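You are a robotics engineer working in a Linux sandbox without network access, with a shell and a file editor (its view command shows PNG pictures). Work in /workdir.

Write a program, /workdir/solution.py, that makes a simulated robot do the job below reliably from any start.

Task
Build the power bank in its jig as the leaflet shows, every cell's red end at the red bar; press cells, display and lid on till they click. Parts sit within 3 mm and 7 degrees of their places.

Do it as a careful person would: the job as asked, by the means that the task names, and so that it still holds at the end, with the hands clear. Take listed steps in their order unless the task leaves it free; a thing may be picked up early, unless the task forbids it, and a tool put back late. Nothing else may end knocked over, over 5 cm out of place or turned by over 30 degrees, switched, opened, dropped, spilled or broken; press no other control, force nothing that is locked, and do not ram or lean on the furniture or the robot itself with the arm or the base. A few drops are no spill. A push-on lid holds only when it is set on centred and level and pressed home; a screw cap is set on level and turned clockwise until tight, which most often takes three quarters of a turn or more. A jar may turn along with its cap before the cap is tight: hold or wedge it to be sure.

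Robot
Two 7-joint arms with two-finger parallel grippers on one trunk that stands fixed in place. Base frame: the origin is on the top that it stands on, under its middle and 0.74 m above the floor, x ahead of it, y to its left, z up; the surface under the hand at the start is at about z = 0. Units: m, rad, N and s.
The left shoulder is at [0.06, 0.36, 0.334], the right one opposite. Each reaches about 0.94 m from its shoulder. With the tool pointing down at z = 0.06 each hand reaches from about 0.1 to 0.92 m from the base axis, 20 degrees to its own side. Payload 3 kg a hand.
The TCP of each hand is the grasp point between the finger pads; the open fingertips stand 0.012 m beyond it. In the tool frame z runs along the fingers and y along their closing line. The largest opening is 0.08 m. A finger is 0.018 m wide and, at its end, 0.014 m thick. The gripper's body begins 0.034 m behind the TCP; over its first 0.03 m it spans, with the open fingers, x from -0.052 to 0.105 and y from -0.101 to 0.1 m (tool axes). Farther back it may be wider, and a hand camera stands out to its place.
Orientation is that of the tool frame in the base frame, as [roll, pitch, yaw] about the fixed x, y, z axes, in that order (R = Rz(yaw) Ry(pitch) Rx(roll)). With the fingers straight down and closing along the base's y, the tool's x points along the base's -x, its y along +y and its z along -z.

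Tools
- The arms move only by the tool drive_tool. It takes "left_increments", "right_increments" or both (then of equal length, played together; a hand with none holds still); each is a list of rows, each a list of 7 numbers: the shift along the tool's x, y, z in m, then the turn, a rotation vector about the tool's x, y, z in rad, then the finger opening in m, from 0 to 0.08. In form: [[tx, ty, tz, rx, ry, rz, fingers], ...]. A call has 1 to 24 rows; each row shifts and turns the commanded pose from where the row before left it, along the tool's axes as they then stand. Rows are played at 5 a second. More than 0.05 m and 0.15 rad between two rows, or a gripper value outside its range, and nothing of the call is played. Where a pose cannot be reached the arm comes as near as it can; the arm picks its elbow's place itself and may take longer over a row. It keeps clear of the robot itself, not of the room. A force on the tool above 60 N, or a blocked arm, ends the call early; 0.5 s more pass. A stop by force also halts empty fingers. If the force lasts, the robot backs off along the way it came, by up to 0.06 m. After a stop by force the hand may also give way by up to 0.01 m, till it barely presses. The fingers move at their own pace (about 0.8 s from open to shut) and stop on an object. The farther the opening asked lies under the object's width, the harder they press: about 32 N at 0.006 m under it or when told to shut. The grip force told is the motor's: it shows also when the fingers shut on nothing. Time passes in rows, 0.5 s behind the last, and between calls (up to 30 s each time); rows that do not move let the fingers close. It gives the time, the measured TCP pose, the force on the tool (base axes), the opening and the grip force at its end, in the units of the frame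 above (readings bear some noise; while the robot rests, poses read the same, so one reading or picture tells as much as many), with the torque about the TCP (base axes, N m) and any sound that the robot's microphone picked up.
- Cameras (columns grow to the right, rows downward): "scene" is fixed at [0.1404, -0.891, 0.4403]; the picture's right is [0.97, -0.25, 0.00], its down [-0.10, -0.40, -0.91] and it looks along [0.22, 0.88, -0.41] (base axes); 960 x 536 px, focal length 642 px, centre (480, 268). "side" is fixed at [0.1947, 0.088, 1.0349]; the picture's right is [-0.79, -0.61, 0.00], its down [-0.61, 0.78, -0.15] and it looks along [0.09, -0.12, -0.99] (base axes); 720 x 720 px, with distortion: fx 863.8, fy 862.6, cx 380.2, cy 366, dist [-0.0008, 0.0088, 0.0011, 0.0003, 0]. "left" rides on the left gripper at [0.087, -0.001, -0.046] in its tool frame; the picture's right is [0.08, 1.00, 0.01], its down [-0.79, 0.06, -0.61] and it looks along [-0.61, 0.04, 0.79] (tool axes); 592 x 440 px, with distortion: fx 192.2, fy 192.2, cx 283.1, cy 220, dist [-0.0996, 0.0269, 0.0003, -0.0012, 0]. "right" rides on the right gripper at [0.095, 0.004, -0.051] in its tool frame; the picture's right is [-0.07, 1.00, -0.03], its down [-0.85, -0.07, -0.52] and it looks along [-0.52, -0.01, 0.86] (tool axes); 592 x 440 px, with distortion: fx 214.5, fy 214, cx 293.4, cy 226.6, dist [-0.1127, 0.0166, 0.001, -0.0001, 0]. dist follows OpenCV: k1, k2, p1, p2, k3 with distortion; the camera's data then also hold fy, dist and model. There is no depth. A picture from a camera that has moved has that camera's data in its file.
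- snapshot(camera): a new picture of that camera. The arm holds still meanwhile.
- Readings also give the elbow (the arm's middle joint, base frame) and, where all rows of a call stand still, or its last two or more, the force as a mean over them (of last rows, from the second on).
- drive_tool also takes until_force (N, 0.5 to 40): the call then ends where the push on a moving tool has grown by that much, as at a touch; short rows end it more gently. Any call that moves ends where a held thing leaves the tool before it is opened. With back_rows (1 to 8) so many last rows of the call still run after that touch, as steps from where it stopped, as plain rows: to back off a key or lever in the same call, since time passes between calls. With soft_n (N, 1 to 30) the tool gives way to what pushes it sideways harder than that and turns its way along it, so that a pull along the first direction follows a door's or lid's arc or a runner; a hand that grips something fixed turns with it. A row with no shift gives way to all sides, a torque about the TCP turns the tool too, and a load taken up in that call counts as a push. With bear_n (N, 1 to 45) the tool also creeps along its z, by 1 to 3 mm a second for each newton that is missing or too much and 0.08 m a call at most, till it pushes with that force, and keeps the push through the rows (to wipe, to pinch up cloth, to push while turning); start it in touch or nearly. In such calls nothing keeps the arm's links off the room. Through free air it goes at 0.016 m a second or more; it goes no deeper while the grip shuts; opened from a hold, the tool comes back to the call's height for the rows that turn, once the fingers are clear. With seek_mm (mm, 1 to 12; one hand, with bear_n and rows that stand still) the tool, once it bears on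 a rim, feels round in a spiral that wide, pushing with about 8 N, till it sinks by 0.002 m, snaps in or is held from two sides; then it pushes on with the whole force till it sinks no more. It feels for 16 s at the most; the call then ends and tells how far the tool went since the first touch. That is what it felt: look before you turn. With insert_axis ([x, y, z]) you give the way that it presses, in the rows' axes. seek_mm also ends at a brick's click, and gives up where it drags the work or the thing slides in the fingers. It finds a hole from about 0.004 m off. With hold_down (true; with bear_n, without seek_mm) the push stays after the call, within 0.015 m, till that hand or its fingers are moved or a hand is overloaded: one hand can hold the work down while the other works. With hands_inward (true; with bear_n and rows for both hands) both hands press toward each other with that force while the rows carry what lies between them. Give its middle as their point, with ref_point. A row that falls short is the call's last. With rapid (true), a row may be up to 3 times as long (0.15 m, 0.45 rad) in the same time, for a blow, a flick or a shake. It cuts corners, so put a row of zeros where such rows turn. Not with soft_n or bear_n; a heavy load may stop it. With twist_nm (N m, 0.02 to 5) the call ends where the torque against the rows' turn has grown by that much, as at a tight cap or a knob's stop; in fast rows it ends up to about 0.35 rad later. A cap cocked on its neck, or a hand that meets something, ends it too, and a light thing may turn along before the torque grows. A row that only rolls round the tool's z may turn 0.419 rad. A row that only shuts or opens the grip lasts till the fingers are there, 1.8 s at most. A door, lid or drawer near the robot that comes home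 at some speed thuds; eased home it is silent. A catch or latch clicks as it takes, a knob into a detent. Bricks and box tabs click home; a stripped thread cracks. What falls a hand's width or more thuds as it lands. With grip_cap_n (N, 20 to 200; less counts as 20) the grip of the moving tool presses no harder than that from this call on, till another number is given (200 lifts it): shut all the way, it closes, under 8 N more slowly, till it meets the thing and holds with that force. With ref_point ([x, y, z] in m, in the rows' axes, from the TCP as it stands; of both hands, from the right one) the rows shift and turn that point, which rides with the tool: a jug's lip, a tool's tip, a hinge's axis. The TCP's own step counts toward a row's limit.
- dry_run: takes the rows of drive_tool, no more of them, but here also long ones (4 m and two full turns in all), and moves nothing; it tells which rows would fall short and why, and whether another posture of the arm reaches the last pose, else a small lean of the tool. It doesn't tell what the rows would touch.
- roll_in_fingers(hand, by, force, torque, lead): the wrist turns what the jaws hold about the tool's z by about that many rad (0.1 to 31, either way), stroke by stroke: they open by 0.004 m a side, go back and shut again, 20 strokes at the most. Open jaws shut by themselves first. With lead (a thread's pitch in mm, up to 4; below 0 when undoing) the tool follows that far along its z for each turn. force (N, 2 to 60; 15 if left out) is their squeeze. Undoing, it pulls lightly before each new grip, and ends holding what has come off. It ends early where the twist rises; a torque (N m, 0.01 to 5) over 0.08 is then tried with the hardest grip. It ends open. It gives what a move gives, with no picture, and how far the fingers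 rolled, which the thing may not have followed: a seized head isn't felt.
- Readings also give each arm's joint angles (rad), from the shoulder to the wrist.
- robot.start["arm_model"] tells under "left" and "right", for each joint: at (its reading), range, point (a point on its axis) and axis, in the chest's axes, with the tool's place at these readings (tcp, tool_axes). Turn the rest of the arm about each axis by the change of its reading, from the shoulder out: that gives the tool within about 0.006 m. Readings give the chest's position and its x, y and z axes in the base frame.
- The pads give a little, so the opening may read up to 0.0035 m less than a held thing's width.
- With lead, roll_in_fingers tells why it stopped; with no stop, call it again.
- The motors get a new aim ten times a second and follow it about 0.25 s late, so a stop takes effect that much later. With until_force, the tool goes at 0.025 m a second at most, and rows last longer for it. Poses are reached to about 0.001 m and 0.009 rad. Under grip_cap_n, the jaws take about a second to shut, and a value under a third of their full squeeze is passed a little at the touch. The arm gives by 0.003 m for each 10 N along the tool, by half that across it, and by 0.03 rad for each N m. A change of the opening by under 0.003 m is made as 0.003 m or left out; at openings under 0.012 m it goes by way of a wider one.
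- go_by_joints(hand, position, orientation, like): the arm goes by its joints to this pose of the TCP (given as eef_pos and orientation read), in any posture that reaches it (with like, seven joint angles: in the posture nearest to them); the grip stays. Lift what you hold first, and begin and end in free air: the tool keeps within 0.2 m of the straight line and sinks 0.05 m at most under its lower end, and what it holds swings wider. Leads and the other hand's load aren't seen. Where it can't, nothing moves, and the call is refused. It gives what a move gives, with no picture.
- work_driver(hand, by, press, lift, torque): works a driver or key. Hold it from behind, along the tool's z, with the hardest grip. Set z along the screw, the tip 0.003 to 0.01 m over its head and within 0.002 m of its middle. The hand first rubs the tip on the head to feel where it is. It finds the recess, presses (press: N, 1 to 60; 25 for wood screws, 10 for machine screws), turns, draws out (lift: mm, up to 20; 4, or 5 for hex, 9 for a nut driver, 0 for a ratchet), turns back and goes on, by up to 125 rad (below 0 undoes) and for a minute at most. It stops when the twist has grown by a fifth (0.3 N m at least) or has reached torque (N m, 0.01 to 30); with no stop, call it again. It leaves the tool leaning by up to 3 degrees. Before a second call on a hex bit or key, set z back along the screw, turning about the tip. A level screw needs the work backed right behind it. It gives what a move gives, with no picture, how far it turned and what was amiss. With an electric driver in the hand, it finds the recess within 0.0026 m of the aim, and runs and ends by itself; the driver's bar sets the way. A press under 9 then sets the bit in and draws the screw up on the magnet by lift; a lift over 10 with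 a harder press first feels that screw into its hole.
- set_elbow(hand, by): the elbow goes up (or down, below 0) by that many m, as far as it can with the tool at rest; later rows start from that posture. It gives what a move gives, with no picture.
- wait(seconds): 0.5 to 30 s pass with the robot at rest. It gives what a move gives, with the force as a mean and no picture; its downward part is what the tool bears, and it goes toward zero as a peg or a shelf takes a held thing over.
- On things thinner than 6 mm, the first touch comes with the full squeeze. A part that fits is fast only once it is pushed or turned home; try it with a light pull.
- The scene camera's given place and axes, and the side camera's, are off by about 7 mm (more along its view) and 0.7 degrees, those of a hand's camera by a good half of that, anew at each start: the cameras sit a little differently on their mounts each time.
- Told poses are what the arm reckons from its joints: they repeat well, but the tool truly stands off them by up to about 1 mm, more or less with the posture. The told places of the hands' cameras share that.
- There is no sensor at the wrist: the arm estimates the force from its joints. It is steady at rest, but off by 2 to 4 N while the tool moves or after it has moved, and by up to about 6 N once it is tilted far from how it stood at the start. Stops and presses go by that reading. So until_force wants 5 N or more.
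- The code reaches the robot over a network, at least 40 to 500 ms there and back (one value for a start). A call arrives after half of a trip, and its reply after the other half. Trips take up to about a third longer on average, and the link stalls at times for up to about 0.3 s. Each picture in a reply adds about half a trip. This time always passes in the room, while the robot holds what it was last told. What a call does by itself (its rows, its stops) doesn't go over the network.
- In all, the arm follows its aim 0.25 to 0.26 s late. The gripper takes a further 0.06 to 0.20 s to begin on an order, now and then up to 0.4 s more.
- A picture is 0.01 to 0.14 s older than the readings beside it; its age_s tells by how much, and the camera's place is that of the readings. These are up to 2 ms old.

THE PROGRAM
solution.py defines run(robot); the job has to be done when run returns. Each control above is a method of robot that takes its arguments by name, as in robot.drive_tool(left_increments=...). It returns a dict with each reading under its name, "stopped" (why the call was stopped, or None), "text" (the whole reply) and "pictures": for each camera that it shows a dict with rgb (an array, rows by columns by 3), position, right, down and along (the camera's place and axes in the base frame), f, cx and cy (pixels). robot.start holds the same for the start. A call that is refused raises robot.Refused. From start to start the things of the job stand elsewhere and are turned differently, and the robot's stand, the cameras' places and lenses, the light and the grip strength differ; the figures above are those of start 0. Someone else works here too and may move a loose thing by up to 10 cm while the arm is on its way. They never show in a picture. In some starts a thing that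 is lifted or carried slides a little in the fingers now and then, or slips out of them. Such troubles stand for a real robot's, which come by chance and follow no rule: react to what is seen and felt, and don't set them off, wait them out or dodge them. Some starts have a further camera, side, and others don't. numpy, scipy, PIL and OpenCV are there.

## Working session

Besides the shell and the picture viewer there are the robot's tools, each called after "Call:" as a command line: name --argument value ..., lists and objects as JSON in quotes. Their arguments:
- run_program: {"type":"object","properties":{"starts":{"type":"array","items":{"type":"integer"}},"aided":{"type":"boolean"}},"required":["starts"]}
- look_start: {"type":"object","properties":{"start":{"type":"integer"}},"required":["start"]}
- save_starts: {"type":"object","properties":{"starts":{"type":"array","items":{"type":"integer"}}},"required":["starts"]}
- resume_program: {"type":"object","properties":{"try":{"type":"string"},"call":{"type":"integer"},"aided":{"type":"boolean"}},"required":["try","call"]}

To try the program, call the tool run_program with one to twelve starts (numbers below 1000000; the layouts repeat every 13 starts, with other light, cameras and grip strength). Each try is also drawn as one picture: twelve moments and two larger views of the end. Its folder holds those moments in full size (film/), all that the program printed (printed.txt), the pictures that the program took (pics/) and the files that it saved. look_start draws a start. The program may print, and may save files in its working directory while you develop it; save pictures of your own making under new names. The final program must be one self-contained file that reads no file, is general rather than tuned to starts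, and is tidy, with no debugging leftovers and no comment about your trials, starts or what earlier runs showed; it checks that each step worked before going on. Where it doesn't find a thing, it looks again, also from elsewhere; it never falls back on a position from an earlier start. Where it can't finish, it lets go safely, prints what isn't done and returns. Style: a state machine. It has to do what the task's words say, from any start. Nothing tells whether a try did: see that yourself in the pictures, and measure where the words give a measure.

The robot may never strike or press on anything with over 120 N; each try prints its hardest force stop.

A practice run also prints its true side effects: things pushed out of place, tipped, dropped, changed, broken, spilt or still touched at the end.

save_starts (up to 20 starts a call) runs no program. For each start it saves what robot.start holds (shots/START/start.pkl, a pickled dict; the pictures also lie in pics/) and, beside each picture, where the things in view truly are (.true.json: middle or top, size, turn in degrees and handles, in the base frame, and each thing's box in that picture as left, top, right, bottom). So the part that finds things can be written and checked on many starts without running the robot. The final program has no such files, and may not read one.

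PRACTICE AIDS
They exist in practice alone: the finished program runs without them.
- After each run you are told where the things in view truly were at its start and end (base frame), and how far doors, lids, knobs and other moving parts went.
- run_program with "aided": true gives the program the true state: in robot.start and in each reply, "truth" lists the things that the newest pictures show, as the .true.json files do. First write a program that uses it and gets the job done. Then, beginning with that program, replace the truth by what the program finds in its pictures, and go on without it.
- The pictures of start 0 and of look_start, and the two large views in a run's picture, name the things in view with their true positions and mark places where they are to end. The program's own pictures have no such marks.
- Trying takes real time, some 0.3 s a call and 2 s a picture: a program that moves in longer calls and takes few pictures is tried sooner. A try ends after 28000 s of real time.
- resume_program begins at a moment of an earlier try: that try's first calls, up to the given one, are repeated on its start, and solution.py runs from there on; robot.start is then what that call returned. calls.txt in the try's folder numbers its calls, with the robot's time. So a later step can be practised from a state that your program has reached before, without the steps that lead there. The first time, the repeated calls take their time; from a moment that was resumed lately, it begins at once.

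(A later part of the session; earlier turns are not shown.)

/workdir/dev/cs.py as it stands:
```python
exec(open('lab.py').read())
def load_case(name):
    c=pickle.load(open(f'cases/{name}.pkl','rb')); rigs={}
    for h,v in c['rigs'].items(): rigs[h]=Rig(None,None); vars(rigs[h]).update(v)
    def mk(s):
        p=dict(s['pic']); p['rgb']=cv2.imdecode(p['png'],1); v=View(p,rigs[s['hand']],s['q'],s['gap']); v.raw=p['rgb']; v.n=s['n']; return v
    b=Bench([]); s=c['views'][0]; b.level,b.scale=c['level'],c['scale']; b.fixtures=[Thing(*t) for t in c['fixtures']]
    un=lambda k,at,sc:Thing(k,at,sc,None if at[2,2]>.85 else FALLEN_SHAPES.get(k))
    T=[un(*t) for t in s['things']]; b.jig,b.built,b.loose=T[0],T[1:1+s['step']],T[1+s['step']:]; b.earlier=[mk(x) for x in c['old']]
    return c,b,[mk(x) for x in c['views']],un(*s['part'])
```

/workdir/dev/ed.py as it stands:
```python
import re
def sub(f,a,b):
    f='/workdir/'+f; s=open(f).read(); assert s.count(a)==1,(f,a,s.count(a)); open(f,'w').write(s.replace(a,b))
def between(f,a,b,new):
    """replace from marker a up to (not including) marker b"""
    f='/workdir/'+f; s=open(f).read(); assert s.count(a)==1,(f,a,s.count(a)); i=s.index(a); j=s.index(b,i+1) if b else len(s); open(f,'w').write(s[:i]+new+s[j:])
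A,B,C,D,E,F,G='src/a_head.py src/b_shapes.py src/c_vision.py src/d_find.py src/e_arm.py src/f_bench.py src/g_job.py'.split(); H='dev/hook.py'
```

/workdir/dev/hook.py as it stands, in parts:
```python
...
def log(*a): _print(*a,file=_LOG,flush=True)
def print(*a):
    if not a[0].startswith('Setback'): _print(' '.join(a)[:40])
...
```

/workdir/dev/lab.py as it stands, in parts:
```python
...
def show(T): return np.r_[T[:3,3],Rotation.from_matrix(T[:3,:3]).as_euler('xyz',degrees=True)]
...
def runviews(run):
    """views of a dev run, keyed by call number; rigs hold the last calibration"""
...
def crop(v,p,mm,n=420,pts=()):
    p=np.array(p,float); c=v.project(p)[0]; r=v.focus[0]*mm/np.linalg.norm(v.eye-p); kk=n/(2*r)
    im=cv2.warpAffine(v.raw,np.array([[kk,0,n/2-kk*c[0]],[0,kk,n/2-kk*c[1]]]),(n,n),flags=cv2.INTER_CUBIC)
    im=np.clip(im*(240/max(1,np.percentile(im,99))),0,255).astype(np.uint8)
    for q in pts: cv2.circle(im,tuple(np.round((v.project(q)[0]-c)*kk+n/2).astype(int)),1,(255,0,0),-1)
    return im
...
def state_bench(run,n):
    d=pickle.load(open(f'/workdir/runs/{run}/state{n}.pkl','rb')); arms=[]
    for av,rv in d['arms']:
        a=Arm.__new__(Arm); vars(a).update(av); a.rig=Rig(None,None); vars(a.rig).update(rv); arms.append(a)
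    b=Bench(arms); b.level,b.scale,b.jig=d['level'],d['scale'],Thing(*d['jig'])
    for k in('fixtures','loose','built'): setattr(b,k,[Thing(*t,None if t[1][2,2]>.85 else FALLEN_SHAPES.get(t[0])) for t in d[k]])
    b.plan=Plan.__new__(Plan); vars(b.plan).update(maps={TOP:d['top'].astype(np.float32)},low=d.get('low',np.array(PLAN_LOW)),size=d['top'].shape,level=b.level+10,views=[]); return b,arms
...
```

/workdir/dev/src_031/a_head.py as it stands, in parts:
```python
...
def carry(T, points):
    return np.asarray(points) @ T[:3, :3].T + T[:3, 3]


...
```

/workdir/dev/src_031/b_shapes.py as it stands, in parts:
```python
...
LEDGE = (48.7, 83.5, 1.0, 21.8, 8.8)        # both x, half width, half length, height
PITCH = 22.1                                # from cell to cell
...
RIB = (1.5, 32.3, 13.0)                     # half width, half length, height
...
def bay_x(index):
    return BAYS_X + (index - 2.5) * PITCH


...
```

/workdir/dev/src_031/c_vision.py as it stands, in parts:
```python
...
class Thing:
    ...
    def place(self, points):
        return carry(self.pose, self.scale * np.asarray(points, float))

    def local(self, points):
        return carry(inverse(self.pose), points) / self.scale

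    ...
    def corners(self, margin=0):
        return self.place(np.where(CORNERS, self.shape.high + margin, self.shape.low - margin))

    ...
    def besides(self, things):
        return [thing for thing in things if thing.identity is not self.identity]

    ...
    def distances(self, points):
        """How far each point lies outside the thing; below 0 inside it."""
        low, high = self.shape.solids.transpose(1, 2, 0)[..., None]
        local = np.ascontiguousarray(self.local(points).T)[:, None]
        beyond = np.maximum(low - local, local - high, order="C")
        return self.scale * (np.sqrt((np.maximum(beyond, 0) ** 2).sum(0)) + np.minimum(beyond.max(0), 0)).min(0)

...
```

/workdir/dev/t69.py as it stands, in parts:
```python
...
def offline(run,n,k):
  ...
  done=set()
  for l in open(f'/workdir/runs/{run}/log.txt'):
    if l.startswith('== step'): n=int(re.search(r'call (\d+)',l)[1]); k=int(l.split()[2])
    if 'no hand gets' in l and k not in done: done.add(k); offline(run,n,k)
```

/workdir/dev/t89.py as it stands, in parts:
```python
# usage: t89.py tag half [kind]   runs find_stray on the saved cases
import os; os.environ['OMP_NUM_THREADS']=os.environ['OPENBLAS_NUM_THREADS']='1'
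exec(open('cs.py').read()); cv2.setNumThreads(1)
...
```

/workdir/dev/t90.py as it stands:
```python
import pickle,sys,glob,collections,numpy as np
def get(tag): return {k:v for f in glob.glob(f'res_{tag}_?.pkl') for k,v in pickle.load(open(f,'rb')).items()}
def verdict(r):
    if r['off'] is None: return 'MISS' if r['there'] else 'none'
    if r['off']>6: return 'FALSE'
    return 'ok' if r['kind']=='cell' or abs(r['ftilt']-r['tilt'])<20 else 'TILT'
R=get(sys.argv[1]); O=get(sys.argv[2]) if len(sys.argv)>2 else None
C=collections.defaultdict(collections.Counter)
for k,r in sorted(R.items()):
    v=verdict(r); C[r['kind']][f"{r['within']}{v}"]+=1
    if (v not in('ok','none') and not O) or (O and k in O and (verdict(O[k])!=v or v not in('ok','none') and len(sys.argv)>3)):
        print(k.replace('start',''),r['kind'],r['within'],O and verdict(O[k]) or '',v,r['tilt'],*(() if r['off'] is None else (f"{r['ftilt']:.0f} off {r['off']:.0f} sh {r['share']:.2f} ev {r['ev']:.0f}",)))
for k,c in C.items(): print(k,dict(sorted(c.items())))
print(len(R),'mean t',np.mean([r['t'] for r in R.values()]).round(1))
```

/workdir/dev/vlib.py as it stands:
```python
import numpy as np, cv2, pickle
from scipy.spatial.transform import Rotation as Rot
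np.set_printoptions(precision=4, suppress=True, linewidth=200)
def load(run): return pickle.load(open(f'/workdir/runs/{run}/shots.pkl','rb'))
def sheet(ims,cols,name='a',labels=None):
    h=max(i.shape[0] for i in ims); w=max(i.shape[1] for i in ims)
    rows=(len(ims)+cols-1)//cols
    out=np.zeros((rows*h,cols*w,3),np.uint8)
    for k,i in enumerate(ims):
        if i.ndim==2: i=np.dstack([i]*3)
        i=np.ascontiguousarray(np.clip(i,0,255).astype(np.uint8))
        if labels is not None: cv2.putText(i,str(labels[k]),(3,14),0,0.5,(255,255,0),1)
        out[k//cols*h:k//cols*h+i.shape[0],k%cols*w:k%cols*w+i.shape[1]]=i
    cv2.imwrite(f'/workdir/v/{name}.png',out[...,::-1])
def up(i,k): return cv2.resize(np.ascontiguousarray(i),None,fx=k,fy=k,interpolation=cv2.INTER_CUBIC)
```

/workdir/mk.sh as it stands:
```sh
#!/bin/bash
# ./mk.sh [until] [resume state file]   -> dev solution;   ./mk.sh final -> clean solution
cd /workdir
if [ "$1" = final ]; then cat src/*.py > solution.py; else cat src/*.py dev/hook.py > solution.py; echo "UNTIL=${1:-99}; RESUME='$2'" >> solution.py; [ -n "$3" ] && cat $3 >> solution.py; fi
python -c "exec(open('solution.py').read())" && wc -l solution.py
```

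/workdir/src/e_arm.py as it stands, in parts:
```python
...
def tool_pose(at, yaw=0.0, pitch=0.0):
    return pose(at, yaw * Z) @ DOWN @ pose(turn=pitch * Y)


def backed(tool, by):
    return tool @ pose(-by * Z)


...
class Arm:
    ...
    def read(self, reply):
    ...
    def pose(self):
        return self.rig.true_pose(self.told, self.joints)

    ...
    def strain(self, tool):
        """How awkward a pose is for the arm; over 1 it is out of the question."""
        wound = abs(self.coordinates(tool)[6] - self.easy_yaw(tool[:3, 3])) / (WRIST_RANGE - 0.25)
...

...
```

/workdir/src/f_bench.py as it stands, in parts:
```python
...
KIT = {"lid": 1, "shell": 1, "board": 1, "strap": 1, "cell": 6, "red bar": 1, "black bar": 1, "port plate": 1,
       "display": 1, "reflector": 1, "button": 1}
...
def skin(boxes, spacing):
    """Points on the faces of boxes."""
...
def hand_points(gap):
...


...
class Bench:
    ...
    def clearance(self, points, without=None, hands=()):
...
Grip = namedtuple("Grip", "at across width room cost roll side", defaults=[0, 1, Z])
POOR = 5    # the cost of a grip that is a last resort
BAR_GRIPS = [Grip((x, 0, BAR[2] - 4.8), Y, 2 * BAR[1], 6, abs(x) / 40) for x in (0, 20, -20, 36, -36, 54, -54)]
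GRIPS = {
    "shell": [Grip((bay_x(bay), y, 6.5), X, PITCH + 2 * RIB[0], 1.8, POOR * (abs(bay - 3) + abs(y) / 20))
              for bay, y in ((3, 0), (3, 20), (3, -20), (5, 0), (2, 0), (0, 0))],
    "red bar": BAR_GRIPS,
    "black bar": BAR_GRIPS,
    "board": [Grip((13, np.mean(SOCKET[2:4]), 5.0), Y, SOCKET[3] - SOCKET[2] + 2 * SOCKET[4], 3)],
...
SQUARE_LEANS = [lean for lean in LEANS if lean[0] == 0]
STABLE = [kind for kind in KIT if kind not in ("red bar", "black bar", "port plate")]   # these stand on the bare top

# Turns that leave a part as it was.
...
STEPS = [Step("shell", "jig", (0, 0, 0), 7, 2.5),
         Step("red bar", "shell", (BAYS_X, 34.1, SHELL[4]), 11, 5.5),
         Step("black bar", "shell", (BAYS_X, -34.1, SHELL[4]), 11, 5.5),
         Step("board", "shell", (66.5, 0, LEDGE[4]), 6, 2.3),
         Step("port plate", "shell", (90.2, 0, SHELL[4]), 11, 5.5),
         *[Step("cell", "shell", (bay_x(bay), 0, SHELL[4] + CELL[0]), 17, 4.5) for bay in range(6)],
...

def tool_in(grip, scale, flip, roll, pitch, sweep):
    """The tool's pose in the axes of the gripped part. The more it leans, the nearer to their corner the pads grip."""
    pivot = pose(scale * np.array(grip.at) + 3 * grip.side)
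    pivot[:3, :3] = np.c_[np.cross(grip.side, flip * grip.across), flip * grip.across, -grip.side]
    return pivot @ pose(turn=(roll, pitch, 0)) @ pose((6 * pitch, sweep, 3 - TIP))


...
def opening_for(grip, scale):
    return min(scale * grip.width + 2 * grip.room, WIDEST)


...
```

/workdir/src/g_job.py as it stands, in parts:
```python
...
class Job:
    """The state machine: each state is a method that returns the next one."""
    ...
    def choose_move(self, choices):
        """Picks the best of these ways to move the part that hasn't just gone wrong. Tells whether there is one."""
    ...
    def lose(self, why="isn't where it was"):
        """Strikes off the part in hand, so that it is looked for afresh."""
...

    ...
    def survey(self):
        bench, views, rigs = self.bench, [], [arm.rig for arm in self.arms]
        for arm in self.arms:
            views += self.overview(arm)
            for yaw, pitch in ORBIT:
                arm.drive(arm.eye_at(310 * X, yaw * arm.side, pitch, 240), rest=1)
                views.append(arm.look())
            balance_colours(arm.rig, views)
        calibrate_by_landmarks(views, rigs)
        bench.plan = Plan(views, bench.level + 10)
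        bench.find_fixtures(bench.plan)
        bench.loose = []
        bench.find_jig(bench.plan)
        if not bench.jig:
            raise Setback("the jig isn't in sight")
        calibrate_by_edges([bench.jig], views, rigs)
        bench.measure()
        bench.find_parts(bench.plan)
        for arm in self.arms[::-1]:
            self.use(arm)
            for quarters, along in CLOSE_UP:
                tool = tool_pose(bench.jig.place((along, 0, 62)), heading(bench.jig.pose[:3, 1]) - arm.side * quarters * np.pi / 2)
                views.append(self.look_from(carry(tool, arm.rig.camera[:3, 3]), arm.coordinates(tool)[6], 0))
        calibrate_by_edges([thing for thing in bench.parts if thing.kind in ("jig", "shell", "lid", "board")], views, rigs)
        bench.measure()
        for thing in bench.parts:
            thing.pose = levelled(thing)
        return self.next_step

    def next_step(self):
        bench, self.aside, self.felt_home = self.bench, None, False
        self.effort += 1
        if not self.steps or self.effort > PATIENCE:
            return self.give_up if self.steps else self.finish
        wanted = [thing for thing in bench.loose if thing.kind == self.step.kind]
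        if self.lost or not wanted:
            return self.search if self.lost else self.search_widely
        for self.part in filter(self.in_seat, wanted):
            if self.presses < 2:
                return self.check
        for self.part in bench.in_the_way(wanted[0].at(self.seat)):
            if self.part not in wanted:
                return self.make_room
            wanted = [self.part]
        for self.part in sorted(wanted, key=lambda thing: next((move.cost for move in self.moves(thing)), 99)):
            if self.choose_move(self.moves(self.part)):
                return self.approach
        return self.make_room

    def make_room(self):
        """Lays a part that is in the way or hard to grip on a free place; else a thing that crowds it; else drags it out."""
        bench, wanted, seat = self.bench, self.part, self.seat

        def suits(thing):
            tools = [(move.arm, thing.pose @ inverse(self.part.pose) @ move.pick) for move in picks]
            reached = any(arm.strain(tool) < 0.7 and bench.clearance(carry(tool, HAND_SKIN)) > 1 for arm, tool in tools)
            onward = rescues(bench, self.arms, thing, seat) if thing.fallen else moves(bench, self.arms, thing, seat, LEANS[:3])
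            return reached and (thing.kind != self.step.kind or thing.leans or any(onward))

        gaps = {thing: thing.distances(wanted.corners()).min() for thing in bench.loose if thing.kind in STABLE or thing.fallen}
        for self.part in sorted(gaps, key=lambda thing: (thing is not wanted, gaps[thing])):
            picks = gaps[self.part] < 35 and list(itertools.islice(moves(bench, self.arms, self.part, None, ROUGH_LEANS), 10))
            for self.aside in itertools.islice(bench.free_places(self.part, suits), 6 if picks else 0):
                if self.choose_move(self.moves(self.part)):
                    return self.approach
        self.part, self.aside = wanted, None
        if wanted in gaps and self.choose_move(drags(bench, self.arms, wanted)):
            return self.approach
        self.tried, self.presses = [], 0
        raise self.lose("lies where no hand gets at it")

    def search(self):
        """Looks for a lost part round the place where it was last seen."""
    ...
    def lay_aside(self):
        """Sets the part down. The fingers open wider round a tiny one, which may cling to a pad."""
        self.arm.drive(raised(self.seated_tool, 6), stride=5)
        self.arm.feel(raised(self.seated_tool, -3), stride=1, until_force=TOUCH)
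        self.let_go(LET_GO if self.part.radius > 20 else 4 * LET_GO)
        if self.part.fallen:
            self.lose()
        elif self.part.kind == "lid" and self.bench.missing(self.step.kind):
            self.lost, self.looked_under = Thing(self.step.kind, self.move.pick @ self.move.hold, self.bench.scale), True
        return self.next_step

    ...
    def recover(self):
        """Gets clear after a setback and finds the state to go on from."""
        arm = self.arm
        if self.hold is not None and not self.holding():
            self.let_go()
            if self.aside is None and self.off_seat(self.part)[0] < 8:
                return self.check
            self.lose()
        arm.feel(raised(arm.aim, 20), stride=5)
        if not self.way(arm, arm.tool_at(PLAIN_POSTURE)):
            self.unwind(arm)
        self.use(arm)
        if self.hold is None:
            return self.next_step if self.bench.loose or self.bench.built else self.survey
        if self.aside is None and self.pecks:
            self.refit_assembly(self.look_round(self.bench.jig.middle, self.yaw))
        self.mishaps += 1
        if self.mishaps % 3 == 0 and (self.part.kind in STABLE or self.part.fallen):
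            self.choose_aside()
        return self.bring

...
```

```bash
cd /workdir/dev; python - <<'EOF'
exec(open('lab.py').read())
b,arms=state_bench('031_start113',208); part=[t for t in b.loose if t.kind=='shell'][0]
print([bay_x(i) for i in range(6)])
for g in GRIPS['shell']:
  out=[]
  for flip,pitch in itertools.product((1,-1),(0,.35,-.35,.5,-.5,.62,-.62,.75,-.75)):
    tool=part.pose@tool_in(g,part.scale,flip,0,pitch,0); pts=hand_points(opening_for(g,part.scale))
    room=min(b.clearance(carry(backed(tool,k),pts),part) for k in (0,12))
    if room>-3: out.append((flip,pitch,round(room,1),round(part.distances(carry(tool,pts)).min(),1),[round(a.strain(tool),1) for a in arms]))
  print(g.at,out)
EOF
```

```text
[-79.3, -57.2, -35.1, -13.0, 9.100000000000005, 31.2]
(-13.0, 0, 6.5) []
(-13.0, 20, 6.5) []
(-13.0, -20, 6.5) []
(31.2, 0, 6.5) [(1, 0.5, np.float64(3.3), np.float64(-0.5), [np.float64(0.5), np.float64(0.7)]), (1, 0.62, np.float64(4.1), np.float64(-0.5), [np.float64(0.5), np.float64(0.7)]), (1, 0.75, np.float64(4.4), np.float64(-0.5), [np.float64(0.5), np.float64(0.7)])]
(-35.1, 0, 6.5) []
(-79.3, 0, 6.5) []
```

```bash
cd /workdir/dev; grep -n "^LEDGE" ../src/b_shapes.py; python - <<'EOF'
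exec(open('lab.py').read())
b,arms=state_bench('031_start113',208); part=[t for t in b.loose if t.kind=='shell'][0]
for g in [Grip((bay_x(bay), y, 6.5), X, PITCH + 2 * RIB[0], 1.8) for bay in (4,5) for y in (0,15,-15)]+[Grip((bay_x(5.5), y, z), X,  2 * RIB[0], 1.8) for y in (0,) for z in (6.5,8)]:
  out=[]
  for flip,pitch in itertools.product((1,-1),(0,.35,-.35,.5,-.5,.62,-.62,.75,-.75)):
    tool=part.pose@tool_in(g,part.scale,flip,0,pitch,0); pts=hand_points(opening_for(g,part.scale))
    room=min(b.clearance(carry(backed(tool,k),pts),part) for k in (0,12))
    if room>-3: out.append((flip,pitch,float(round(room,1)),float(round(part.distances(carry(tool,pts)).min(),1))))
  print(g.at,out)
EOF
ls /workdir/runs | sed 's/_start/ /' | awk '{print $2%13, $1"_start"$2}' | sort -n | awk '{a[$1]=$2} END{for(k in a) print k,a[k]}' | sort -n; sed -n '/^def state_bench/,/^def /p' lab.py
```

```text
16:LEDGE = (48.7, 83.5, 1.0, 21.8, 8.8)        # both x, half width, half length, height
(9.100000000000005, 0, 6.5) []
(9.100000000000005, 15, 6.5) []
(9.100000000000005, -15, 6.5) [(1, 0.75, -2.3, 1.7), (-1, -0.35, -2.9, 1.7)]
(31.2, 0, 6.5) [(1, 0.5, 3.3, -0.5), (1, 0.62, 4.1, -0.5), (1, 0.75, 4.4, -0.5)]
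(31.2, 15, 6.5) [(1, 0.62, -0.8, -0.5), (1, 0.75, 4.4, -0.5)]
(31.2, -15, 6.5) [(1, 0.35, 4.5, -0.5), (1, 0.5, 4.1, -0.5), (1, 0.62, 4.1, -0.5), (1, 0.75, 4.4, -0.5), (-1, -0.35, 1.0, -0.5)]
(42.250000000000014, 0, 6.5) [(1, 0.5, 3.7, -0.5), (1, 0.62, 4.1, -0.5), (1, 0.75, 4.4, -0.5)]
(42.250000000000014, 0, 8) [(1, 0.5, 3.7, -0.5), (1, 0.62, 5.6, -0.5), (1, 0.75, 5.8, -0.5)]
0 031_start117
1 031_start118
2 031_start119
3 031_start120
4 031_start121
5 025_start96
6 025_start110
7 031_start111
8 031_start112
9 031_start113
10 031_start114
11 031_start115
12 029_start103
def state_bench(run,n):
    d=pickle.load(open(f'/workdir/runs/{run}/state{n}.pkl','rb')); arms=[]
    for av,rv in d['arms']:
        a=Arm.__new__(Arm); vars(a).update(av); a.rig=Rig(None,None); vars(a.rig).update(rv); arms.append(a)
    b=Bench(arms); b.level,b.scale,b.jig=d['level'],d['scale'],Thing(*d['jig'])
    for k in('fixtures','loose','built'): setattr(b,k,[Thing(*t,None if t[1][2,2]>.85 else FALLEN_SHAPES.get(t[0])) for t in d[k]])
    b.plan=Plan.__new__(Plan); vars(b.plan).update(maps={TOP:d['top'].astype(np.float32)},low=d.get('low',np.array(PLAN_LOW)),size=d['top'].shape,level=b.level+10,views=[]); return b,arms
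def face(v,t,o,u,w,k=8):
```

```bash
cd /workdir && python - <<'EOF'
exec(open('dev/ed.py').read())
between(F,'    "shell": [Grip(','    "red bar": BAR_GRIPS,','''    "shell": [Grip((bay_x(bay), y, 9.6 if bay == 5 else 6.5), X, PITCH + 2 * RIB[0], 1.8, POOR * bool(y) + abs(bay - 3))
              for bay, y in ((3, 0), *itertools.product((3, 5, 1), (15, -15)))],
''')
EOF
./mk.sh; cd dev; cat > t93.py <<'EOF'
# Monte Carlo: a part is moved by up to 10 cm to a free place; is there a plan?
import os; os.environ['OMP_NUM_THREADS']=os.environ['OPENBLAS_NUM_THREADS']='1'
exec(open('lab.py').read()); import re,glob,collections
RUNS='031_start117 031_start118 031_start119 031_start120 031_start121 029_start96 025_start110 031_start111 031_start112 029_start100 031_start114 031_start115 029_start103'.replace('029_start96','025_start96').split()
half=int(sys.argv[1]); N=int(sys.argv[2]); rng=np.random.default_rng(half); C=collections.Counter()
def job(b,arms,k):
  j=Job.__new__(Job); j.bench,j.arms,j.steps,j.aside,j.tried,j.hold,j.arm,j.effort,j.presses,j.lost=b,arms,STEPS[k:],None,[],None,arms[0],0,0,None
  j.use=lambda a:None
  for a in arms: a.reaches=lambda *a:True; a.aim=tool_pose((370, 460 * a.side, 380), -a.side * np.pi / 2)
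  return j
for run in RUNS[half::2]:
  S={}
  for l in open(f'/workdir/runs/{run}/log.txt'):
    if l.startswith('== step'): S.setdefault(int(l.split()[2]),int(re.search(r'call (\d+)',l)[1]))
  for k in (0,1,2,3,4,10,11,12,13,14,15):
    for i in range(N if k in S else 0):
      b,arms=state_bench(run,S[k]); P=[t for t in b.loose if t.kind==STEPS[k].kind]
      if not P or P[0].fallen: break
      part=P[0]; pts=part.place(skin(part.shape.solids,6))
      for _ in range(200):
        a=rng.uniform(0,7); d=rng.uniform(40,100)*np.array([np.cos(a),np.sin(a),0]); T=pose(d+part.middle,rng.uniform(-.4,.4)*Z)@pose(-part.middle); q=carry(T,pts)
        if min(t.distances(q).min() for t in part.besides(b.parts)+b.fixtures)>12 and q[:,0].min()>60: break
      else: continue
      part.pose=T@part.pose; j=job(b,arms,k); s=j.next_step
      try:
        while s!=j.approach and s.__name__ in('next_step','make_room'): s=s()
        r='ok' if j.aside is None and j.width else 'aside' if j.width else 'drag'
      except Setback as e: r='NONE'
      C[r]+=1
      if r in('NONE','drag'): print(run,S[k],r,part.kind,show(part.pose).round()[[0,1,5]],sorted((round(t.distances(q).min()),t.kind) for t in part.besides(b.parts)+b.fixtures)[:2],flush=True)
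print(C)
EOF
(timeout 3000 python t93.py 0 4 > mc0.txt 2>&1 &  timeout 3000 python t93.py 1 4 > mc1.txt 2>&1; wait; cat mc0.txt mc1.txt)
```

```text
2550 solution.py
Still running in the background as job /tmp/bash_jobs.1000/1795a15c0529 (pid 16529).
```

```bash
cd /workdir/dev; cat mc0.txt mc1.txt
```

```text
031_start117 298 NONE port plate [ 217. -302.   11.] [(64, 'reflector'), (83, 'foot')]
031_start117 298 NONE port plate [ 201. -279.   -6.] [(50, 'reflector'), (65, 'foot')]
025_start110 765 NONE button [ 125. -490.    2.] [(58, 'foot'), (58, 'neighbours')]
031_start112 389 NONE port plate [ 165. -284.  -25.] [(21, 'foot'), (43, 'lid')]
031_start112 1349 NONE button [ 629. -251.  -10.] [(72, 'neighbours'), (90, 'leaflet')]
031_start114 1427 NONE display [ 551. -291.   81.] [(59, 'neighbours'), (80, 'leaflet')]
029_start103 277 NONE port plate [ 220. -318.   -2.] [(62, 'button'), (76, 'foot')]
Counter({'ok': 264, 'aside': 30, 'NONE': 7})
031_start118 289 NONE port plate [ 190. -333.   25.] [(47, 'foot'), (67, 'jig')]
031_start118 289 NONE port plate [ 252. -419.   -0.] [(48, 'strap'), (71, 'button')]
031_start118 289 NONE port plate [ 262. -409.    4.] [(39, 'strap'), (84, 'button')]
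031_start115 1005 NONE reflector [105.  -4. -18.] [(42, 'trunk'), (127, 'jig')]
031_start115 1005 NONE reflector [98. 20. 19.] [(35, 'trunk'), (134, 'jig')]
Counter({'ok': 245, 'aside': 9, 'NONE': 5})
```

```bash
cd /workdir && python - <<'EOF'
exec(open('dev/ed.py').read())
sub(G,'''        gaps = {thing: thing.distances(wanted.corners()).min() for thing in bench.loose if thing.kind in STABLE or thing.fallen}
        for self.part in sorted(gaps, key=lambda thing: (thing is not wanted, gaps[thing])):
''','''        gaps = {thing: thing.distances(wanted.corners()).min() for thing in bench.loose if thing is wanted or not topples(thing)}
        for self.part in sorted(gaps, key=lambda thing: (topples(thing), thing is not wanted, gaps[thing])):
''')
sub(G,'if wanted in gaps and self.choose_move(drags','if not topples(wanted) and self.choose_move(drags')
sub(G,'''if self.mishaps % 3 == 0 and (self.part.kind in STABLE or self.part.fallen):''','''if self.mishaps % 3 == 0 and not topples(self.part):''')
sub(G,'''        if self.part.fallen:
            self.lose()
''','''        if self.part.fallen or topples(self.part):
            self.lose()
''')
sub(F,'''STABLE = [kind for kind in KIT if kind not in ("red bar", "black bar", "port plate")]   # these stand on the bare top
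''','')
sub(F,'''def tool_in(grip''','''def topples(part):
    """Whether a part may fall over when it is set down as it stands."""
    return part.kind in ("red bar", "black bar", "port plate") and not part.fallen


def tool_in(grip''')
EOF
grep -n STABLE src/*.py; ./mk.sh; cd dev; python - <<'EOF'
exec(open('t69.py').read().split("if __name__")[0])
offline('031_start113',208,0)
sb=state_bench
for run,n,xy,yaw in (('031_start117',298,(217,-302),11),('031_start112',389,(165,-284),-25),('031_start118',289,(190,-333),25),('031_start118',289,(252,-419),0)):
    def state_bench(run,n):
        b,arms=sb(run,n); p=[t for t in b.loose if t.kind=='port plate'][0]; p.pose=pose((*xy,p.pose[2,3]),np.radians(yaw)*Z); return b,arms
    offline(run,n,4)
EOF
(python t89.py s2 0 > /dev/null 2>e0.txt & python t89.py s2 1 >/dev/null 2>e1.txt; wait; cat e0.txt e1.txt; python t90.py s2 base)
```

```text
2554 solution.py
031_start113 208 shell [100.  48.  -3.  -0.  -0.  98.] fallen False jig-local [ -54. -189.    4.] [(35, 'trunk'), (89, 'jig')]
    -> the shell lies where no hand gets at it 6s
031_start117 298 port plate [ 217. -302.    4.    0.    0.   11.] fallen False jig-local [ 227. -108.    6.] [(64, 'reflector'), (83, 'foot')]
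    -> approach ('port plate', 'right', np.float64(11.5), 58.2, array([ 0. ,  0. , 14.1]), array([ 219., -302.,   31.]), array([-0.12,  0.61,  0.19]), array([ 346., -508.])) 0s
031_start112 389 port plate [ 165. -284.    1.    0.    0.  -25.] fallen False jig-local [ 213. -131.    6.] [(21, 'foot'), (42, 'lid')]
    -> approach ('port plate', 'right', np.float64(23.7), 2.3, array([ 0. ,  0. , 15.3]), array([ 179., -287.,   29.]), array([-0.68,  0.32,  1.13]), array([ 378., -412.])) 0s
031_start118 289 port plate [ 190. -333.   -2.    0.    0.   25.] fallen False jig-local [ 148. -112.    6.] [(46, 'foot'), (70, 'jig')]
    -> the port plate lies where no hand gets at it 0s
031_start118 289 port plate [ 252. -419.   -2.    0.    0.    0.] fallen False jig-local [234. -58.   6.] [(49, 'strap'), (71, 'button')]
    -> approach ('port plate', 'right', np.float64(8.6), 58.2, array([ 0. ,  0. , 14.1]), array([ 254., -419.,   25.]), array([0. , 0.5, 0. ]), array([ 346., -508.])) 0s
Still running in the background as job /tmp/bash_jobs.1000/6568edec2fbd (pid 16598).
```

```bash
cd /workdir/dev; python - <<'EOF'
exec(open('lab.py').read())
b,arms=state_bench('031_start113',208); part=[t for t in b.loose if t.kind=='shell'][0]
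for g in GRIPS['shell']:
  out=[]
  for flip,pitch in itertools.product((1,-1),(0,.35,-.35,.5,-.5,.62,-.62,.75,-.75)):
    tool=part.pose@tool_in(g,part.scale,flip,0,pitch,0); pts=hand_points(opening_for(g,part.scale))
    room=min(b.clearance(carry(backed(tool,k),pts),part) for k in (0,12))
    if room>0: out.append((flip,pitch,float(round(room,1)),float(round(part.distances(carry(tool,pts)).min(),1)),part.local(carry(tool,pts))[:,2].min().round(1)))
  print(g.at,out)
EOF
```

```text
(-13.0, 0, 6.5) []
(-13.0, 15, 6.5) []
(-13.0, -15, 6.5) []
(31.2, 15, 9.6) [(1, 0.75, 7.1, -0.5, np.float64(7.3))]
(31.2, -15, 9.6) [(1, 0.35, 6.3, -0.5, np.float64(7.4)), (1, 0.5, 7.2, -0.5, np.float64(7.0)), (1, 0.62, 7.2, -0.5, np.float64(7.0)), (1, 0.75, 7.4, -0.5, np.float64(7.3)), (-1, -0.35, 4.1, -0.5, np.float64(7.4))]
(-57.2, 15, 6.5) []
(-57.2, -15, 6.5) []
```

```bash
cd /workdir && python - <<'EOF'
exec(open('dev/ed.py').read())
between(F,'    "shell": [Grip(','    "red bar": BAR_GRIPS,','''    "shell": [Grip((bay_x(bay), y, 6.5), X, PITCH + 2 * RIB[0], 1.8, POOR * bool(y) + abs(bay - 3))
              for bay, y in ((3, 0), *itertools.product((3, 4, 1), (18, -18)))]
             + [Grip((LEDGE[0] - 3.5, 0, 5.2), X, 9, 1.8, POOR + 2)],
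''')
EOF
cat src/*.py > /tmp/sol_test.py; cd dev; head -8 lab.py | cut -c1-200;  python - <<'EOF'
exec(open('t69.py').read().split("if __name__")[0])
offline('031_start113',208,0)
EOF
```

```text
import glob, pickle, sys, time, os
from vlib import sheet, up, load
for _f in sorted(glob.glob('/workdir/src/*.py')): exec(compile(open(_f).read(),_f,'exec'))
np.set_printoptions(precision=2, suppress=True, linewidth=200)
def mkviews(S,model):
    rigs={h:Rig(model[h],pose((0,0,334))) for h in ('left','right')}
    V=[]
    for s in S:
031_start113 208 shell [100.  48.  -3.  -0.  -0.  98.] fallen False jig-local [ -54. -189.    4.] [(35, 'trunk'), (89, 'jig')]
    -> approach ('shell', 'left', np.float64(12.9), 9, array([45.2,  0. ,  5.2]), array([95., 92., 15.]), array([-0.07,  0.5 ,  0.14]), False) 2s
```

```bash
cd /workdir; cat dev/L.sh dev/F.sh; grep -n -i "force\|overload" runs/031_start120/log.txt | grep -v "until_force\|grown" | cut -c1-250 | head; dev/L.sh 031_start118 '== step 13' 150 170 | grep -v "home\|feel\|^    base" | head -90
```

```text
#!/bin/bash
# L.sh run 'from-regex' nlines
sed -n "/$2/,\$p" /workdir/runs/$1/log.txt | grep -v " dry " | sed -e 's/; the commanded pose is now the measured one//' -e 's/  */ /g' -e 's/\[ /[/g' | cut -c1-${4:-150} | head -${3:-40}
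#!/bin/bash
sed -e 's/; the commanded pose is now the measured one//' -e 's/(1 is at the shoulder)//' -e 's/hand would fall short//' -e 's/another posture of the arm reaches the last pose/OTHER/' -e 's/  */ /g' -e 's/\[ /[/g' | cut -c1-${1:-170}
241:    [684] stopped in row 2 (right hand): the force on the tool passed its limit at 71 N (the readings are from after the stop); the commanded pose is now the measured one
254:    [704] stopped in row 1 (right hand): the force on the tool passed its limit at 67 N (the readings are from after the stop); the commanded pose is now the measured one
== step 13 reflector call 871 t 2184 cpu 483 mb 295
 sight [935, 940] [0.44 0.35 0.67 -0. 0. 3.02] [0.48 0.67] foot -0.00
 sight [935, 940, 945] [0.07 0.08 -0. 0. -0. -0.71] [0.63 0.67 0.57] foot -0.00
 approach left grip 15 at 0 cost 6.5 drop 0.5 [79. -224. 13.] [-0.35 0. -1.57] [0.26 0.24 -3.96]
 grasp gap-width -2.02 hold [-5.62 0. -18.25 0. 20.08 0. ]
 [954] sabotage left the tool at [346. -241. 65.]
 !! bring [954] the left arm was stopped: SABOTAGE: the held thing left the tool
 [959] unwind from [0.42 0.76 0.75 1.7 -0.55 1.08 -1.6 ]
 recover -> next_step
== step 13 reflector call 968 t 2253 cpu 488 mb 295
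 stray reflector [973] within 190: [332.58 -224.66 19.65] tilt 18 share 0.64 TRUE [332. -225. 19.] 90 9s
 stray reflector [985] within 25: [331.52 -224.45 19.11] tilt 90 share 0.61 TRUE [332. -225. 19.] 90 10s
 search -> next_step
== step 13 reflector call 994 t 2312 cpu 510 mb 295
 sight [1000, 1003] [-0.19 -0.22 -0.24 0.28 -0. -0. ] [0.75 0.45] foot 18.36
 sight [1000, 1003, 1006] [-0.25 -0.16 -0.01 -0.19 -0. 0. ] [0.73 0.46 0.64] foot 18.11
 approach left grip 15 at -3 cost 21.1 drop 0.0 [321. -215. 32.] [-0.02 0.35 -1.52] [-0.78 0.19 -1.64]
 !! grasp [1011] the fingers didn't close on the reflector
 recover -> next_step
== step 13 reflector call 1015 t 2434 cpu 574 mb 295
 stray reflector [1020] within 190: [330.53 -223.44 18.78] tilt 90 share 0.69 TRUE [331. -224. 19.] 92 10s
 stray reflector [1032] within 25: [330.62 -223.52 18.95] tilt 90 share 0.63 TRUE [331. -224. 19.] 92 8s
 search -> next_step
== step 13 reflector call 1041 t 2484 cpu 595 mb 295
 sight [1047, 1050] [-0.44 -0.12 -0.51 0.82 -0. -0. ] [0.69 0.58] foot 17.94
 sight [1047, 1050, 1053] [0.15 -0.08 -0. 0.34 0. -0. ] [0.69 0.6 0.64] foot 18.09
 approach left grip 15 at -3 cost 22.7 drop 0.0 [304. -214. 32.] [-0.01 0.17 -1.52] [-0.78 0.19 -1.64]
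 grasp gap-width -1.52 hold [4.48 0. -21.75 -180. -89.08 0. ]
 bring -> hand_over
 [1060] stopped in row 5 (left hand): the held thing left the tool
 !! hand_over [1060] the left arm was stopped: stopped in row 5 (left hand): the held thing left the tool
 recover -> next_step
== step 13 reflector call 1064 t 2549 cpu 622 mb 295
 stray reflector [1069] within 190: None None TRUE [244. -359. 6.] 90 10s
 search -> search_widely
 search_widely -> next_step
== step 13 reflector call 1138 t 2618 cpu 643 mb 295
 [1150] unwind from [-1.55 0.47 2.26 2.3 -0.28 1.85 0.09]
 sight [1169, 1172] [0.04 -0.59 -1.14 -0. -0. 0.11] [0.33 0.52] foot 5.21
 sight [1169, 1172, 1175] [0.28 0.17 1.06 -0. -0. -0.05] [0.24 0.48 0.39] foot 6.27
 !! approach [1175] the reflector isn't where it was
 recover -> next_step
== step 13 reflector call 1177 t 2648 cpu 646 mb 295
 stray reflector [1180] within 190: [244.46 -358.86 7.55] tilt 0 share 0.66 TRUE [244. -359. 6.] 90 8s
 stray reflector [1192] within 25: [243.89 -360.47 5.36] tilt 90 share 0.58 TRUE [244. -359. 6.] 90 4s
 search -> next_step
== step 13 reflector call 1201 t 2677 cpu 660 mb 295
 sight [1205, 1208] [-0.46 -0.26 -0.14 -1.37 -0. 0. ] [0.62 0.5 ] foot 4.33
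 sight [1205, 1208, 1211] [0.02 0.05 0.08 1.25 0. -0. ] [0.62 0.58 0.59] foot 4.35
 approach right grip 15 at -3 cost 18.1 drop 0.0 [238. -355. 14.] [0.12 0.51 -0.58] [0.29 -0. 1.57]
 !! grasp [1214] the reflector has something beside it that the fingers met
 recover -> next_step
== step 13 reflector call 1216 t 2748 cpu 700 mb 295
 stray reflector [1219] within 190: [244.7 -358.85 7.23] tilt 0 share 0.65 TRUE [244. -359. 6.] 90 9s
 stray reflector [1231] within 25: [244.18 -360.13 5.35] tilt 90 share 0.59 TRUE [244. -359. 6.] 90 7s
 search -> next_step
== step 13 reflector call 1240 t 2788 cpu 716 mb 295
 make_room -> approach
 sight [1244, 1247] [0.34 -0.79 -0.61 -3.24 -0. 0. ] [0.41 0.64] foot 5.12
 sight [1244, 1247, 1250] [-0.23 0.21 0.36 2.43 -0. -0. ] [0.42 0.59 0.58] foot 4.89
 approach right grip 10 at -5 cost 2.4 drop 0.0 [247. -356. 11.] [-0.6 0.35 1.04] [0. -0. 1.75]
 !! grasp [1252] the reflector has something beside it that the fingers met
 give_up -> finish
 SKIP reflector
== step 14 button call 1252 t 2881 cpu 786 mb 295
 [1255] stopped in row 5 (right hand): the arm was blocked (arm near the robot's body)
 !! approach [1255] the right arm was stopped: stopped in row 5 (right hand): the arm was blocked (arm near the robot's body)
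 recover -> next_step
== step 14 button call 1257 t 2895 cpu 792 mb 295
 sight [1262, 1265] [-0.4 -0.21 0.24 -0. -0. 2.87] [0.96 0.94] foot -0.00
 sight [1262, 1265, 1268] [-0.07 -0.17 -0. 0. 0. -0.12] [0.92 0.92 0.66] foot -0.00
 approach right grip 11 at 0 cost 4.3 drop 0.7 [230. -524. 14.] [0.21 0.28 -0.63] [-0.19 0.29 0.58]
 grasp gap-width -1.35 hold [5.5 0. -19.02 -0. 20.04 180. ]
 bring hold change [0.14 -0.16 0. -0. -0. -0.02]
 base [1284, 1287] [0.27 -0.49 0.03] 0.98 [0.72 0.52 0.36] 0.69
 verdict True [0.29 -0.06] felt True share 0.90
== step 15 lid call 1287 t 2928 cpu 797 mb 295
 sight [1292, 1295] [-0.42 0.6 -0.27 -0.23 -0.02 -0.12] [0.84 0.75] foot 0.00
 sight [1292, 1295, 1298] [-0.17 -0.04 0.12 0.17 0.01 0.08] [0.84 0.71 0.84] foot 0.00
 approach right grip 14 at 0 cost 1.8 drop 0.0 [491. -471. 29.] [0.15 -0.02 3.04] [-0. -0. 1.63]
 grasp gap-width -0.08 hold [0.21 0. -29.92 -0. 0.14 -180. ]
 [1306] TRUTH off [-0.25 -0.01 1.82] tilt 0
 bring hold change [-0.04 -0.13 2.66 0. 0.56 -0.12]
 [1319] heard: snap
 base [1324, 1327] [0. -0. -0.] 0.0 [0. -0. -0.] 0.0
 verdict True [0.91 0.37] felt True share 0.82
== step 16 call 1327 t 2966 cpu 798 mb 295
 [1328] unwind from [-1.19 -0.54 2.04 2.54 0.23 0.66 -0.88]
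 finish -> None
END left 0 calls 1342 t 2973 {'drive_tool': 798, 'dry_run': 264, 'snapshot': 141, 'go_by_joints': 62, 'gj': 1340, 'bad': 60}
```

```bash
cd /workdir; grep -E "^\s+\[(1214|1252|1009|1010|1011)\]" runs/031_start118/log.txt | dev/F.sh 200; sed -n 232,256p runs/031_start120/log.txt | dev/F.sh 130; cd dev; sed -n '/^def runviews/,/^def /p;/^def crop/,/^def /p' lab.py | cut -c1-220; python - <<'EOF'
exec(open('lab.py').read())
V=runviews('031_start118',[1205,1208,1211,1250,1006,1003]) if 'ns' in runviews.__code__.co_varnames or runviews.__code__.co_argcount>1 else None
print(type(V))
EOF
```

```text
 [1009] feel [-0.13 -0.5 -0.19] z 31.60 F [-0.4 -0.4 2.6] gap 49.00
 [1214] feel [4.6 -1.28 7.45] z 21.43 F [0. -2.3 2.1] gap 22.40
 [1252] feel [1.33 1.91 2.85] z 13.84 F [1.3 0.6 -0.8] gap 16.60
 verdict True [0.72 -0.11] felt False share 0.63
 [676] feel [-0.16 0.24 7.85] z 36.65 F [-1.7 1.5 1.1] gap 0.00
 [677] feel [0.35 0.35 2.3 ] z 36.45 F [-1.7 2.5 4.8] gap 0.00
 [678] feel [1.18 0.82 4.2 ] z 35.85 F [-3.6 -1.8 21.8] gap 0.00
 [679] feel [1.41 1.55 6.4 ] z 35.55 F [-0.3 -1.5 23. ] gap 0.00
 [680] feel [1.99 2.23 8.7 ] z 35.35 F [-0.5 -0.7 27.5] gap 0.00
 [681] feel [2.51 2.71 10.9 ] z 35.05 F [-0.9 1.3 34. ] gap 0.00
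 [682] feel [3.1 3.09 12.8 ] z 34.95 F [-0.3 -1.9 43.2] gap 0.00
 [683] feel [3.63 3.12 13.9 ] z 34.85 F [1.7 1.4 37.8] gap 0.00
 [684] stopped in row 2 (right hand): the force on the tool passed its limit at 71 N (the readings are from after the stop)
 [684] feel [4.15 3.47 16.87] z 36.45 F [-2.1 1.3 8. ] gap 0.20
 base [688, 691] [-0. 0.12 0.79] 0.54 [0.67 1.65 0.52] 0.68
 verdict True [0.93 0.05] felt False share 0.71
 [695] feel [0.26 -0.64 7.95] z 36.74 F [-0.7 0.4 0.3] gap 0.00
 [696] feel [0.77 -0.12 2.3 ] z 36.54 F [-1.2 -0.7 6.7] gap 0.00
 [697] feel [1.19 0.56 4.3 ] z 36.04 F [-1.6 -1.3 15.1] gap 0.20
 [698] feel [1.11 1.18 6.5 ] z 35.74 F [-1.4 1.1 21.4] gap 0.00
 [699] feel [2.03 1.81 8.7 ] z 35.44 F [-1.6 2.9 19.9] gap 0.20
 [700] feel [2.24 2.32 11.1 ] z 35.34 F [-2.5 0.6 32.6] gap 0.00
 [701] feel [2.61 2.76 13.23] z 35.24 F [-1.7 1.1 36.5] gap 0.00
 [702] feel [3.16 2.92 14.68] z 35.14 F [-2.7 1.6 45.3] gap 0.00
 [703] feel [3.12 2.97 15.8 ] z 35.04 F [2.2 5.4 34.1] gap 0.00
 [704] stopped in row 1 (right hand): the force on the tool passed its limit at 67 N (the readings are from after the stop)
 [704] feel [4.35 3.78 19.08] z 36.35 F [-0.1 2.1 4.4] gap 0.00
 base [708, 711] [0. -0.31 0.12] 0.55 [0.19 -0.31 -0.28] 0.77
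def runviews(run):
    """views of a dev run, keyed by call number; rigs hold the last calibration"""
    d=glob.glob(f'/workdir/runs/{run}*')[0]; R=pickle.load(open(d+'/rigs.pkl','rb')); rigs={h:Rig(*R[h]) for h in R}; S=[]
    with open(d+'/views.pkl','rb') as f:
        while True:
            try: S.append(pickle.load(f))
            except Exception: break
    for s in S: r=rigs[s['hand']]; r.error,r.camera,r.balance=s['rig']
    class L(dict):
        def __missing__(self,n):
            s=self.S[n]; p=dict(s['pic']); p['rgb']=cv2.imdecode(p['png'],1); v=self[n]=View(p,rigs[s['hand']],s['q'],s['gap']); v.s=s; v.n=n; v.raw=p['rgb']
            v.things=[Thing(*t) for t in s['things']]; v.part=s['part'] and next((t for t in v.things if t.kind==s['part'][0] and np.allclose(t.pose,s['part'][1])),Thing(*s['part']))
            return v
    V=L(); V.S={s['n']:s for s in S}
    for r in rigs.values():
        b=r.balance; own=[V[s['n']] for s in [s for s in S if rigs[s['hand']] is r][:15]]
        if own: balance_colours(r,own)
    return V,rigs
class FakeRobot:
    def __init__(s,k): s.start=pickle.load(open(f'/workdir/shots/{k}/start.pkl','rb'))
def offline_bench(k):
def crop(v,p,mm,n=420,pts=()):
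    p=np.array(p,float); c=v.project(p)[0]; r=v.focus[0]*mm/np.linalg.norm(v.eye-p); kk=n/(2*r)
    im=cv2.warpAffine(v.raw,np.array([[kk,0,n/2-kk*c[0]],[0,kk,n/2-kk*c[1]]]),(n,n),flags=cv2.INTER_CUBIC)
    im=np.clip(im*(240/max(1,np.percentile(im,99))),0,255).astype(np.uint8)
    for q in pts: cv2.circle(im,tuple(np.round((v.project(q)[0]-c)*kk+n/2).astype(int)),1,(255,0,0),-1)
    return im
def moved(run,a=0,b=1e9,least=3):
<class 'NoneType'>
```

```bash
cd /workdir; sed -n '205,232p;257,285p' runs/031_start120/log.txt | grep -v " dry " | dev/F.sh 150;  cd dev; python - <<'EOF'
exec(open('lab.py').read())
V,_=runviews('031_start118'); ims=[crop(V[n],(244,-359,6),60,380) for n in (1205,1208,1211,1250)]
V,_=runviews('031_start120'); ns=[n for n in V.S if 660<n<715]; print(ns)
ims+=[crop(V[n],V[691].part.middle,45,380) for n in ns[-6:-2]]
sheet(ims,4)
EOF
```

```text
 [609] feel [1.03 0.46 2.1 ] z 33.86 F [0.7 1.3 6.4] gap 22.30
 [610] feel [1.18 0.87 4.4 ] z 33.66 F [-2.3 -0.2 13.3] gap 22.30
 base [614, 617] [-0. -0.03 0.1 ] 0.6 [0.01 0.35 0.02] 0.8
 verdict True [0.67 0.14] felt True share 0.47
== step 11 strap call 617 t 839 cpu 98 mb 255
 sight [621, 624] [-0.24 -0.56 -0.98 0. -0. 0.12] [0.53 0.63] foot 11.89
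 sight [621, 624, 627] [-0.22 0.36 -0.05 -0. 0. -0.13] [0.41 0.58 0.78] foot 11.84
 home 1 [0.37 0.2 -0.49 1.61 5.61 1.55]
 approach right grip 18 at 0 cost 0.5 drop 0.6 [347. -235. 17.] [0. 0. 1.61] [-0. -0. 1.61]
 [629] feel [0.57 0.3 0.1 ] z 16.61 F [-1.9 1.4 0.3] gap 22.10
 grasp gap-width -0.86 hold [-0.45 0. -11.43 0. -0.01 -0. ]
 bring hold change [0.04 0. 0. -0. -0. 0.02]
 home 1 [-0.18 0.06 0.56 0.31 -3.52 -1.47]
 [637] feel [0.33 0.36 0.34] z 33.98 F [-0.9 1.7 0.7] gap 16.80
 base [642, 645] [-0.17 -0.04 0.05] 0.62 [-0.19 0.15 0.02] 0.78
 verdict True [0.91 -0.12] felt True share 0.60
== step 12 display call 645 t 866 cpu 100 mb 255
 sight [649, 652] [0.42 -0.08 -2.1 0.23 -12.66 -2.11] [0.97 0.97] foot 0.00
 sight [649, 652, 655] [0. 0.03 -0. 0. -0. 0.09] [0.97 0.97 0.97] foot 0.00
 home 2 [0.15 -0.43 -0.13 -0.89 -1.5 -1.22]
 approach right grip 26 at 0 cost 5.9 drop 1.1 [410. -146. 14.] [0.2 0.01 1.62] [0.2 0.01 1.62]
 [658] feel [-0.09 -0.52 -0.15] z 13.35 F [0.3 0.2 -1.3] gap 29.80
 grasp gap-width -0.88 hold [-2.68 0. -19.64 0. 11.37 0. ]
 [664] sabotage left the tool at [346. -82. 49.]
 !! bring [664] the right arm was stopped: SABOTAGE: the held thing left the tool
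 recover -> check
 base [669, 672] [-0.09 -0.09 0. ] 0.59 [-0.23 -0.11 -0.07] 0.72
 verdict True [0.72 -0.11] felt False share 0.63
 verdict True [0.72 0.06] felt False share 0.60
== step 12 display call 711 t 946 cpu 101 mb 255
 sight [715, 718] [0.23 3.83 1.37 -0.08 0.12 -0.71] [0.78 0.81] foot 19.76
 sight [715, 718, 721] [0.05 -0.16 0.22 -0. 0. -0.51] [0.81 0.81 0.64] foot 19.97
 home 2 [0.27 0.05 0.26 0.07 -1.26 3.03]
 approach right grip 26 at 0 cost 4.8 drop 1.7 [344. -81. 32.] [-0. 0.12 1.61] [-0. -0. 1.63]
 [724] feel [0.01 0.39 0.5 ] z 32.86 F [-0.3 0.3 -0.2] gap 31.90
 grasp gap-width -0.88 hold [-0.03 -0. -19.37 -0. -0.04 -0. ]
 bring hold change [0.11 -0. 0. 0. -0. -0.05]
 home 3 [-0.19 -0.25 0.36 -3.31 -0.5 0.54]
 [734] feel [0.21 -0.85 -0.34] z 32.54 F [-1.7 1.4 -1.5] gap 24.80
 [740] feel [0.3 0.5 6.75] z 35.54 F [-2.8 0.3 0.8] gap 0.00
 [741] feel [0.78 0.68 2.2 ] z 35.24 F [-2. 1.7 7.8] gap 0.00
 [742] heard: snap
 [742] feel [1.16 1.01 3.6 ] z 34.14 F [-0.8 4.6 11.7] gap 0.00
 [743] feel [1.59 1.33 5.9 ] z 33.94 F [-1.1 3.8 18.3] gap 0.00
 base [747, 750] [0.01 -0.13 0.14] 0.62 [-0.09 -0.11 -0.23] 0.74
 verdict True [0.37 0.16] felt True share 0.98
== step 13 reflector call 750 t 992 cpu 103 mb 255
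 sight [756, 759] [0.25 0.24 0.03 0. -0. 2.87] [0.89 0.96] foot 0.13
 sight [756, 759, 763] [-0.05 -0. -0.13 -0. 0. 0.01] [0.87 0.96 0.8 ] foot -0.00
 home 1 [0.06 -0.17 0.26 -0.7 -4.94 4.58]
 approach left grip 15 at 0 cost 2.3 drop 0.9 [204. -220. 11.] [-0. 0. -0.] [-0. -0. -1.52]
 [765] feel [0.16 -0.27 -0.75] z 10.70 F [0.5 0.4 1.3] gap 22.50
 grasp gap-width -1.76 hold [-0.34 0. -17.65 0. -0.2 -0. ]
 [771] sabotage left the tool at [355. -102. 46.]
 !! bring [771] the left arm was stopped: SABOTAGE: the held thing left the tool
 recover -> check
 base [776, 779] [0.03 -0.03 0.06] 0.49 [-0.04 -0.14 -0.19] 0.69
[669, 672, 688, 691, 708, 711]
```

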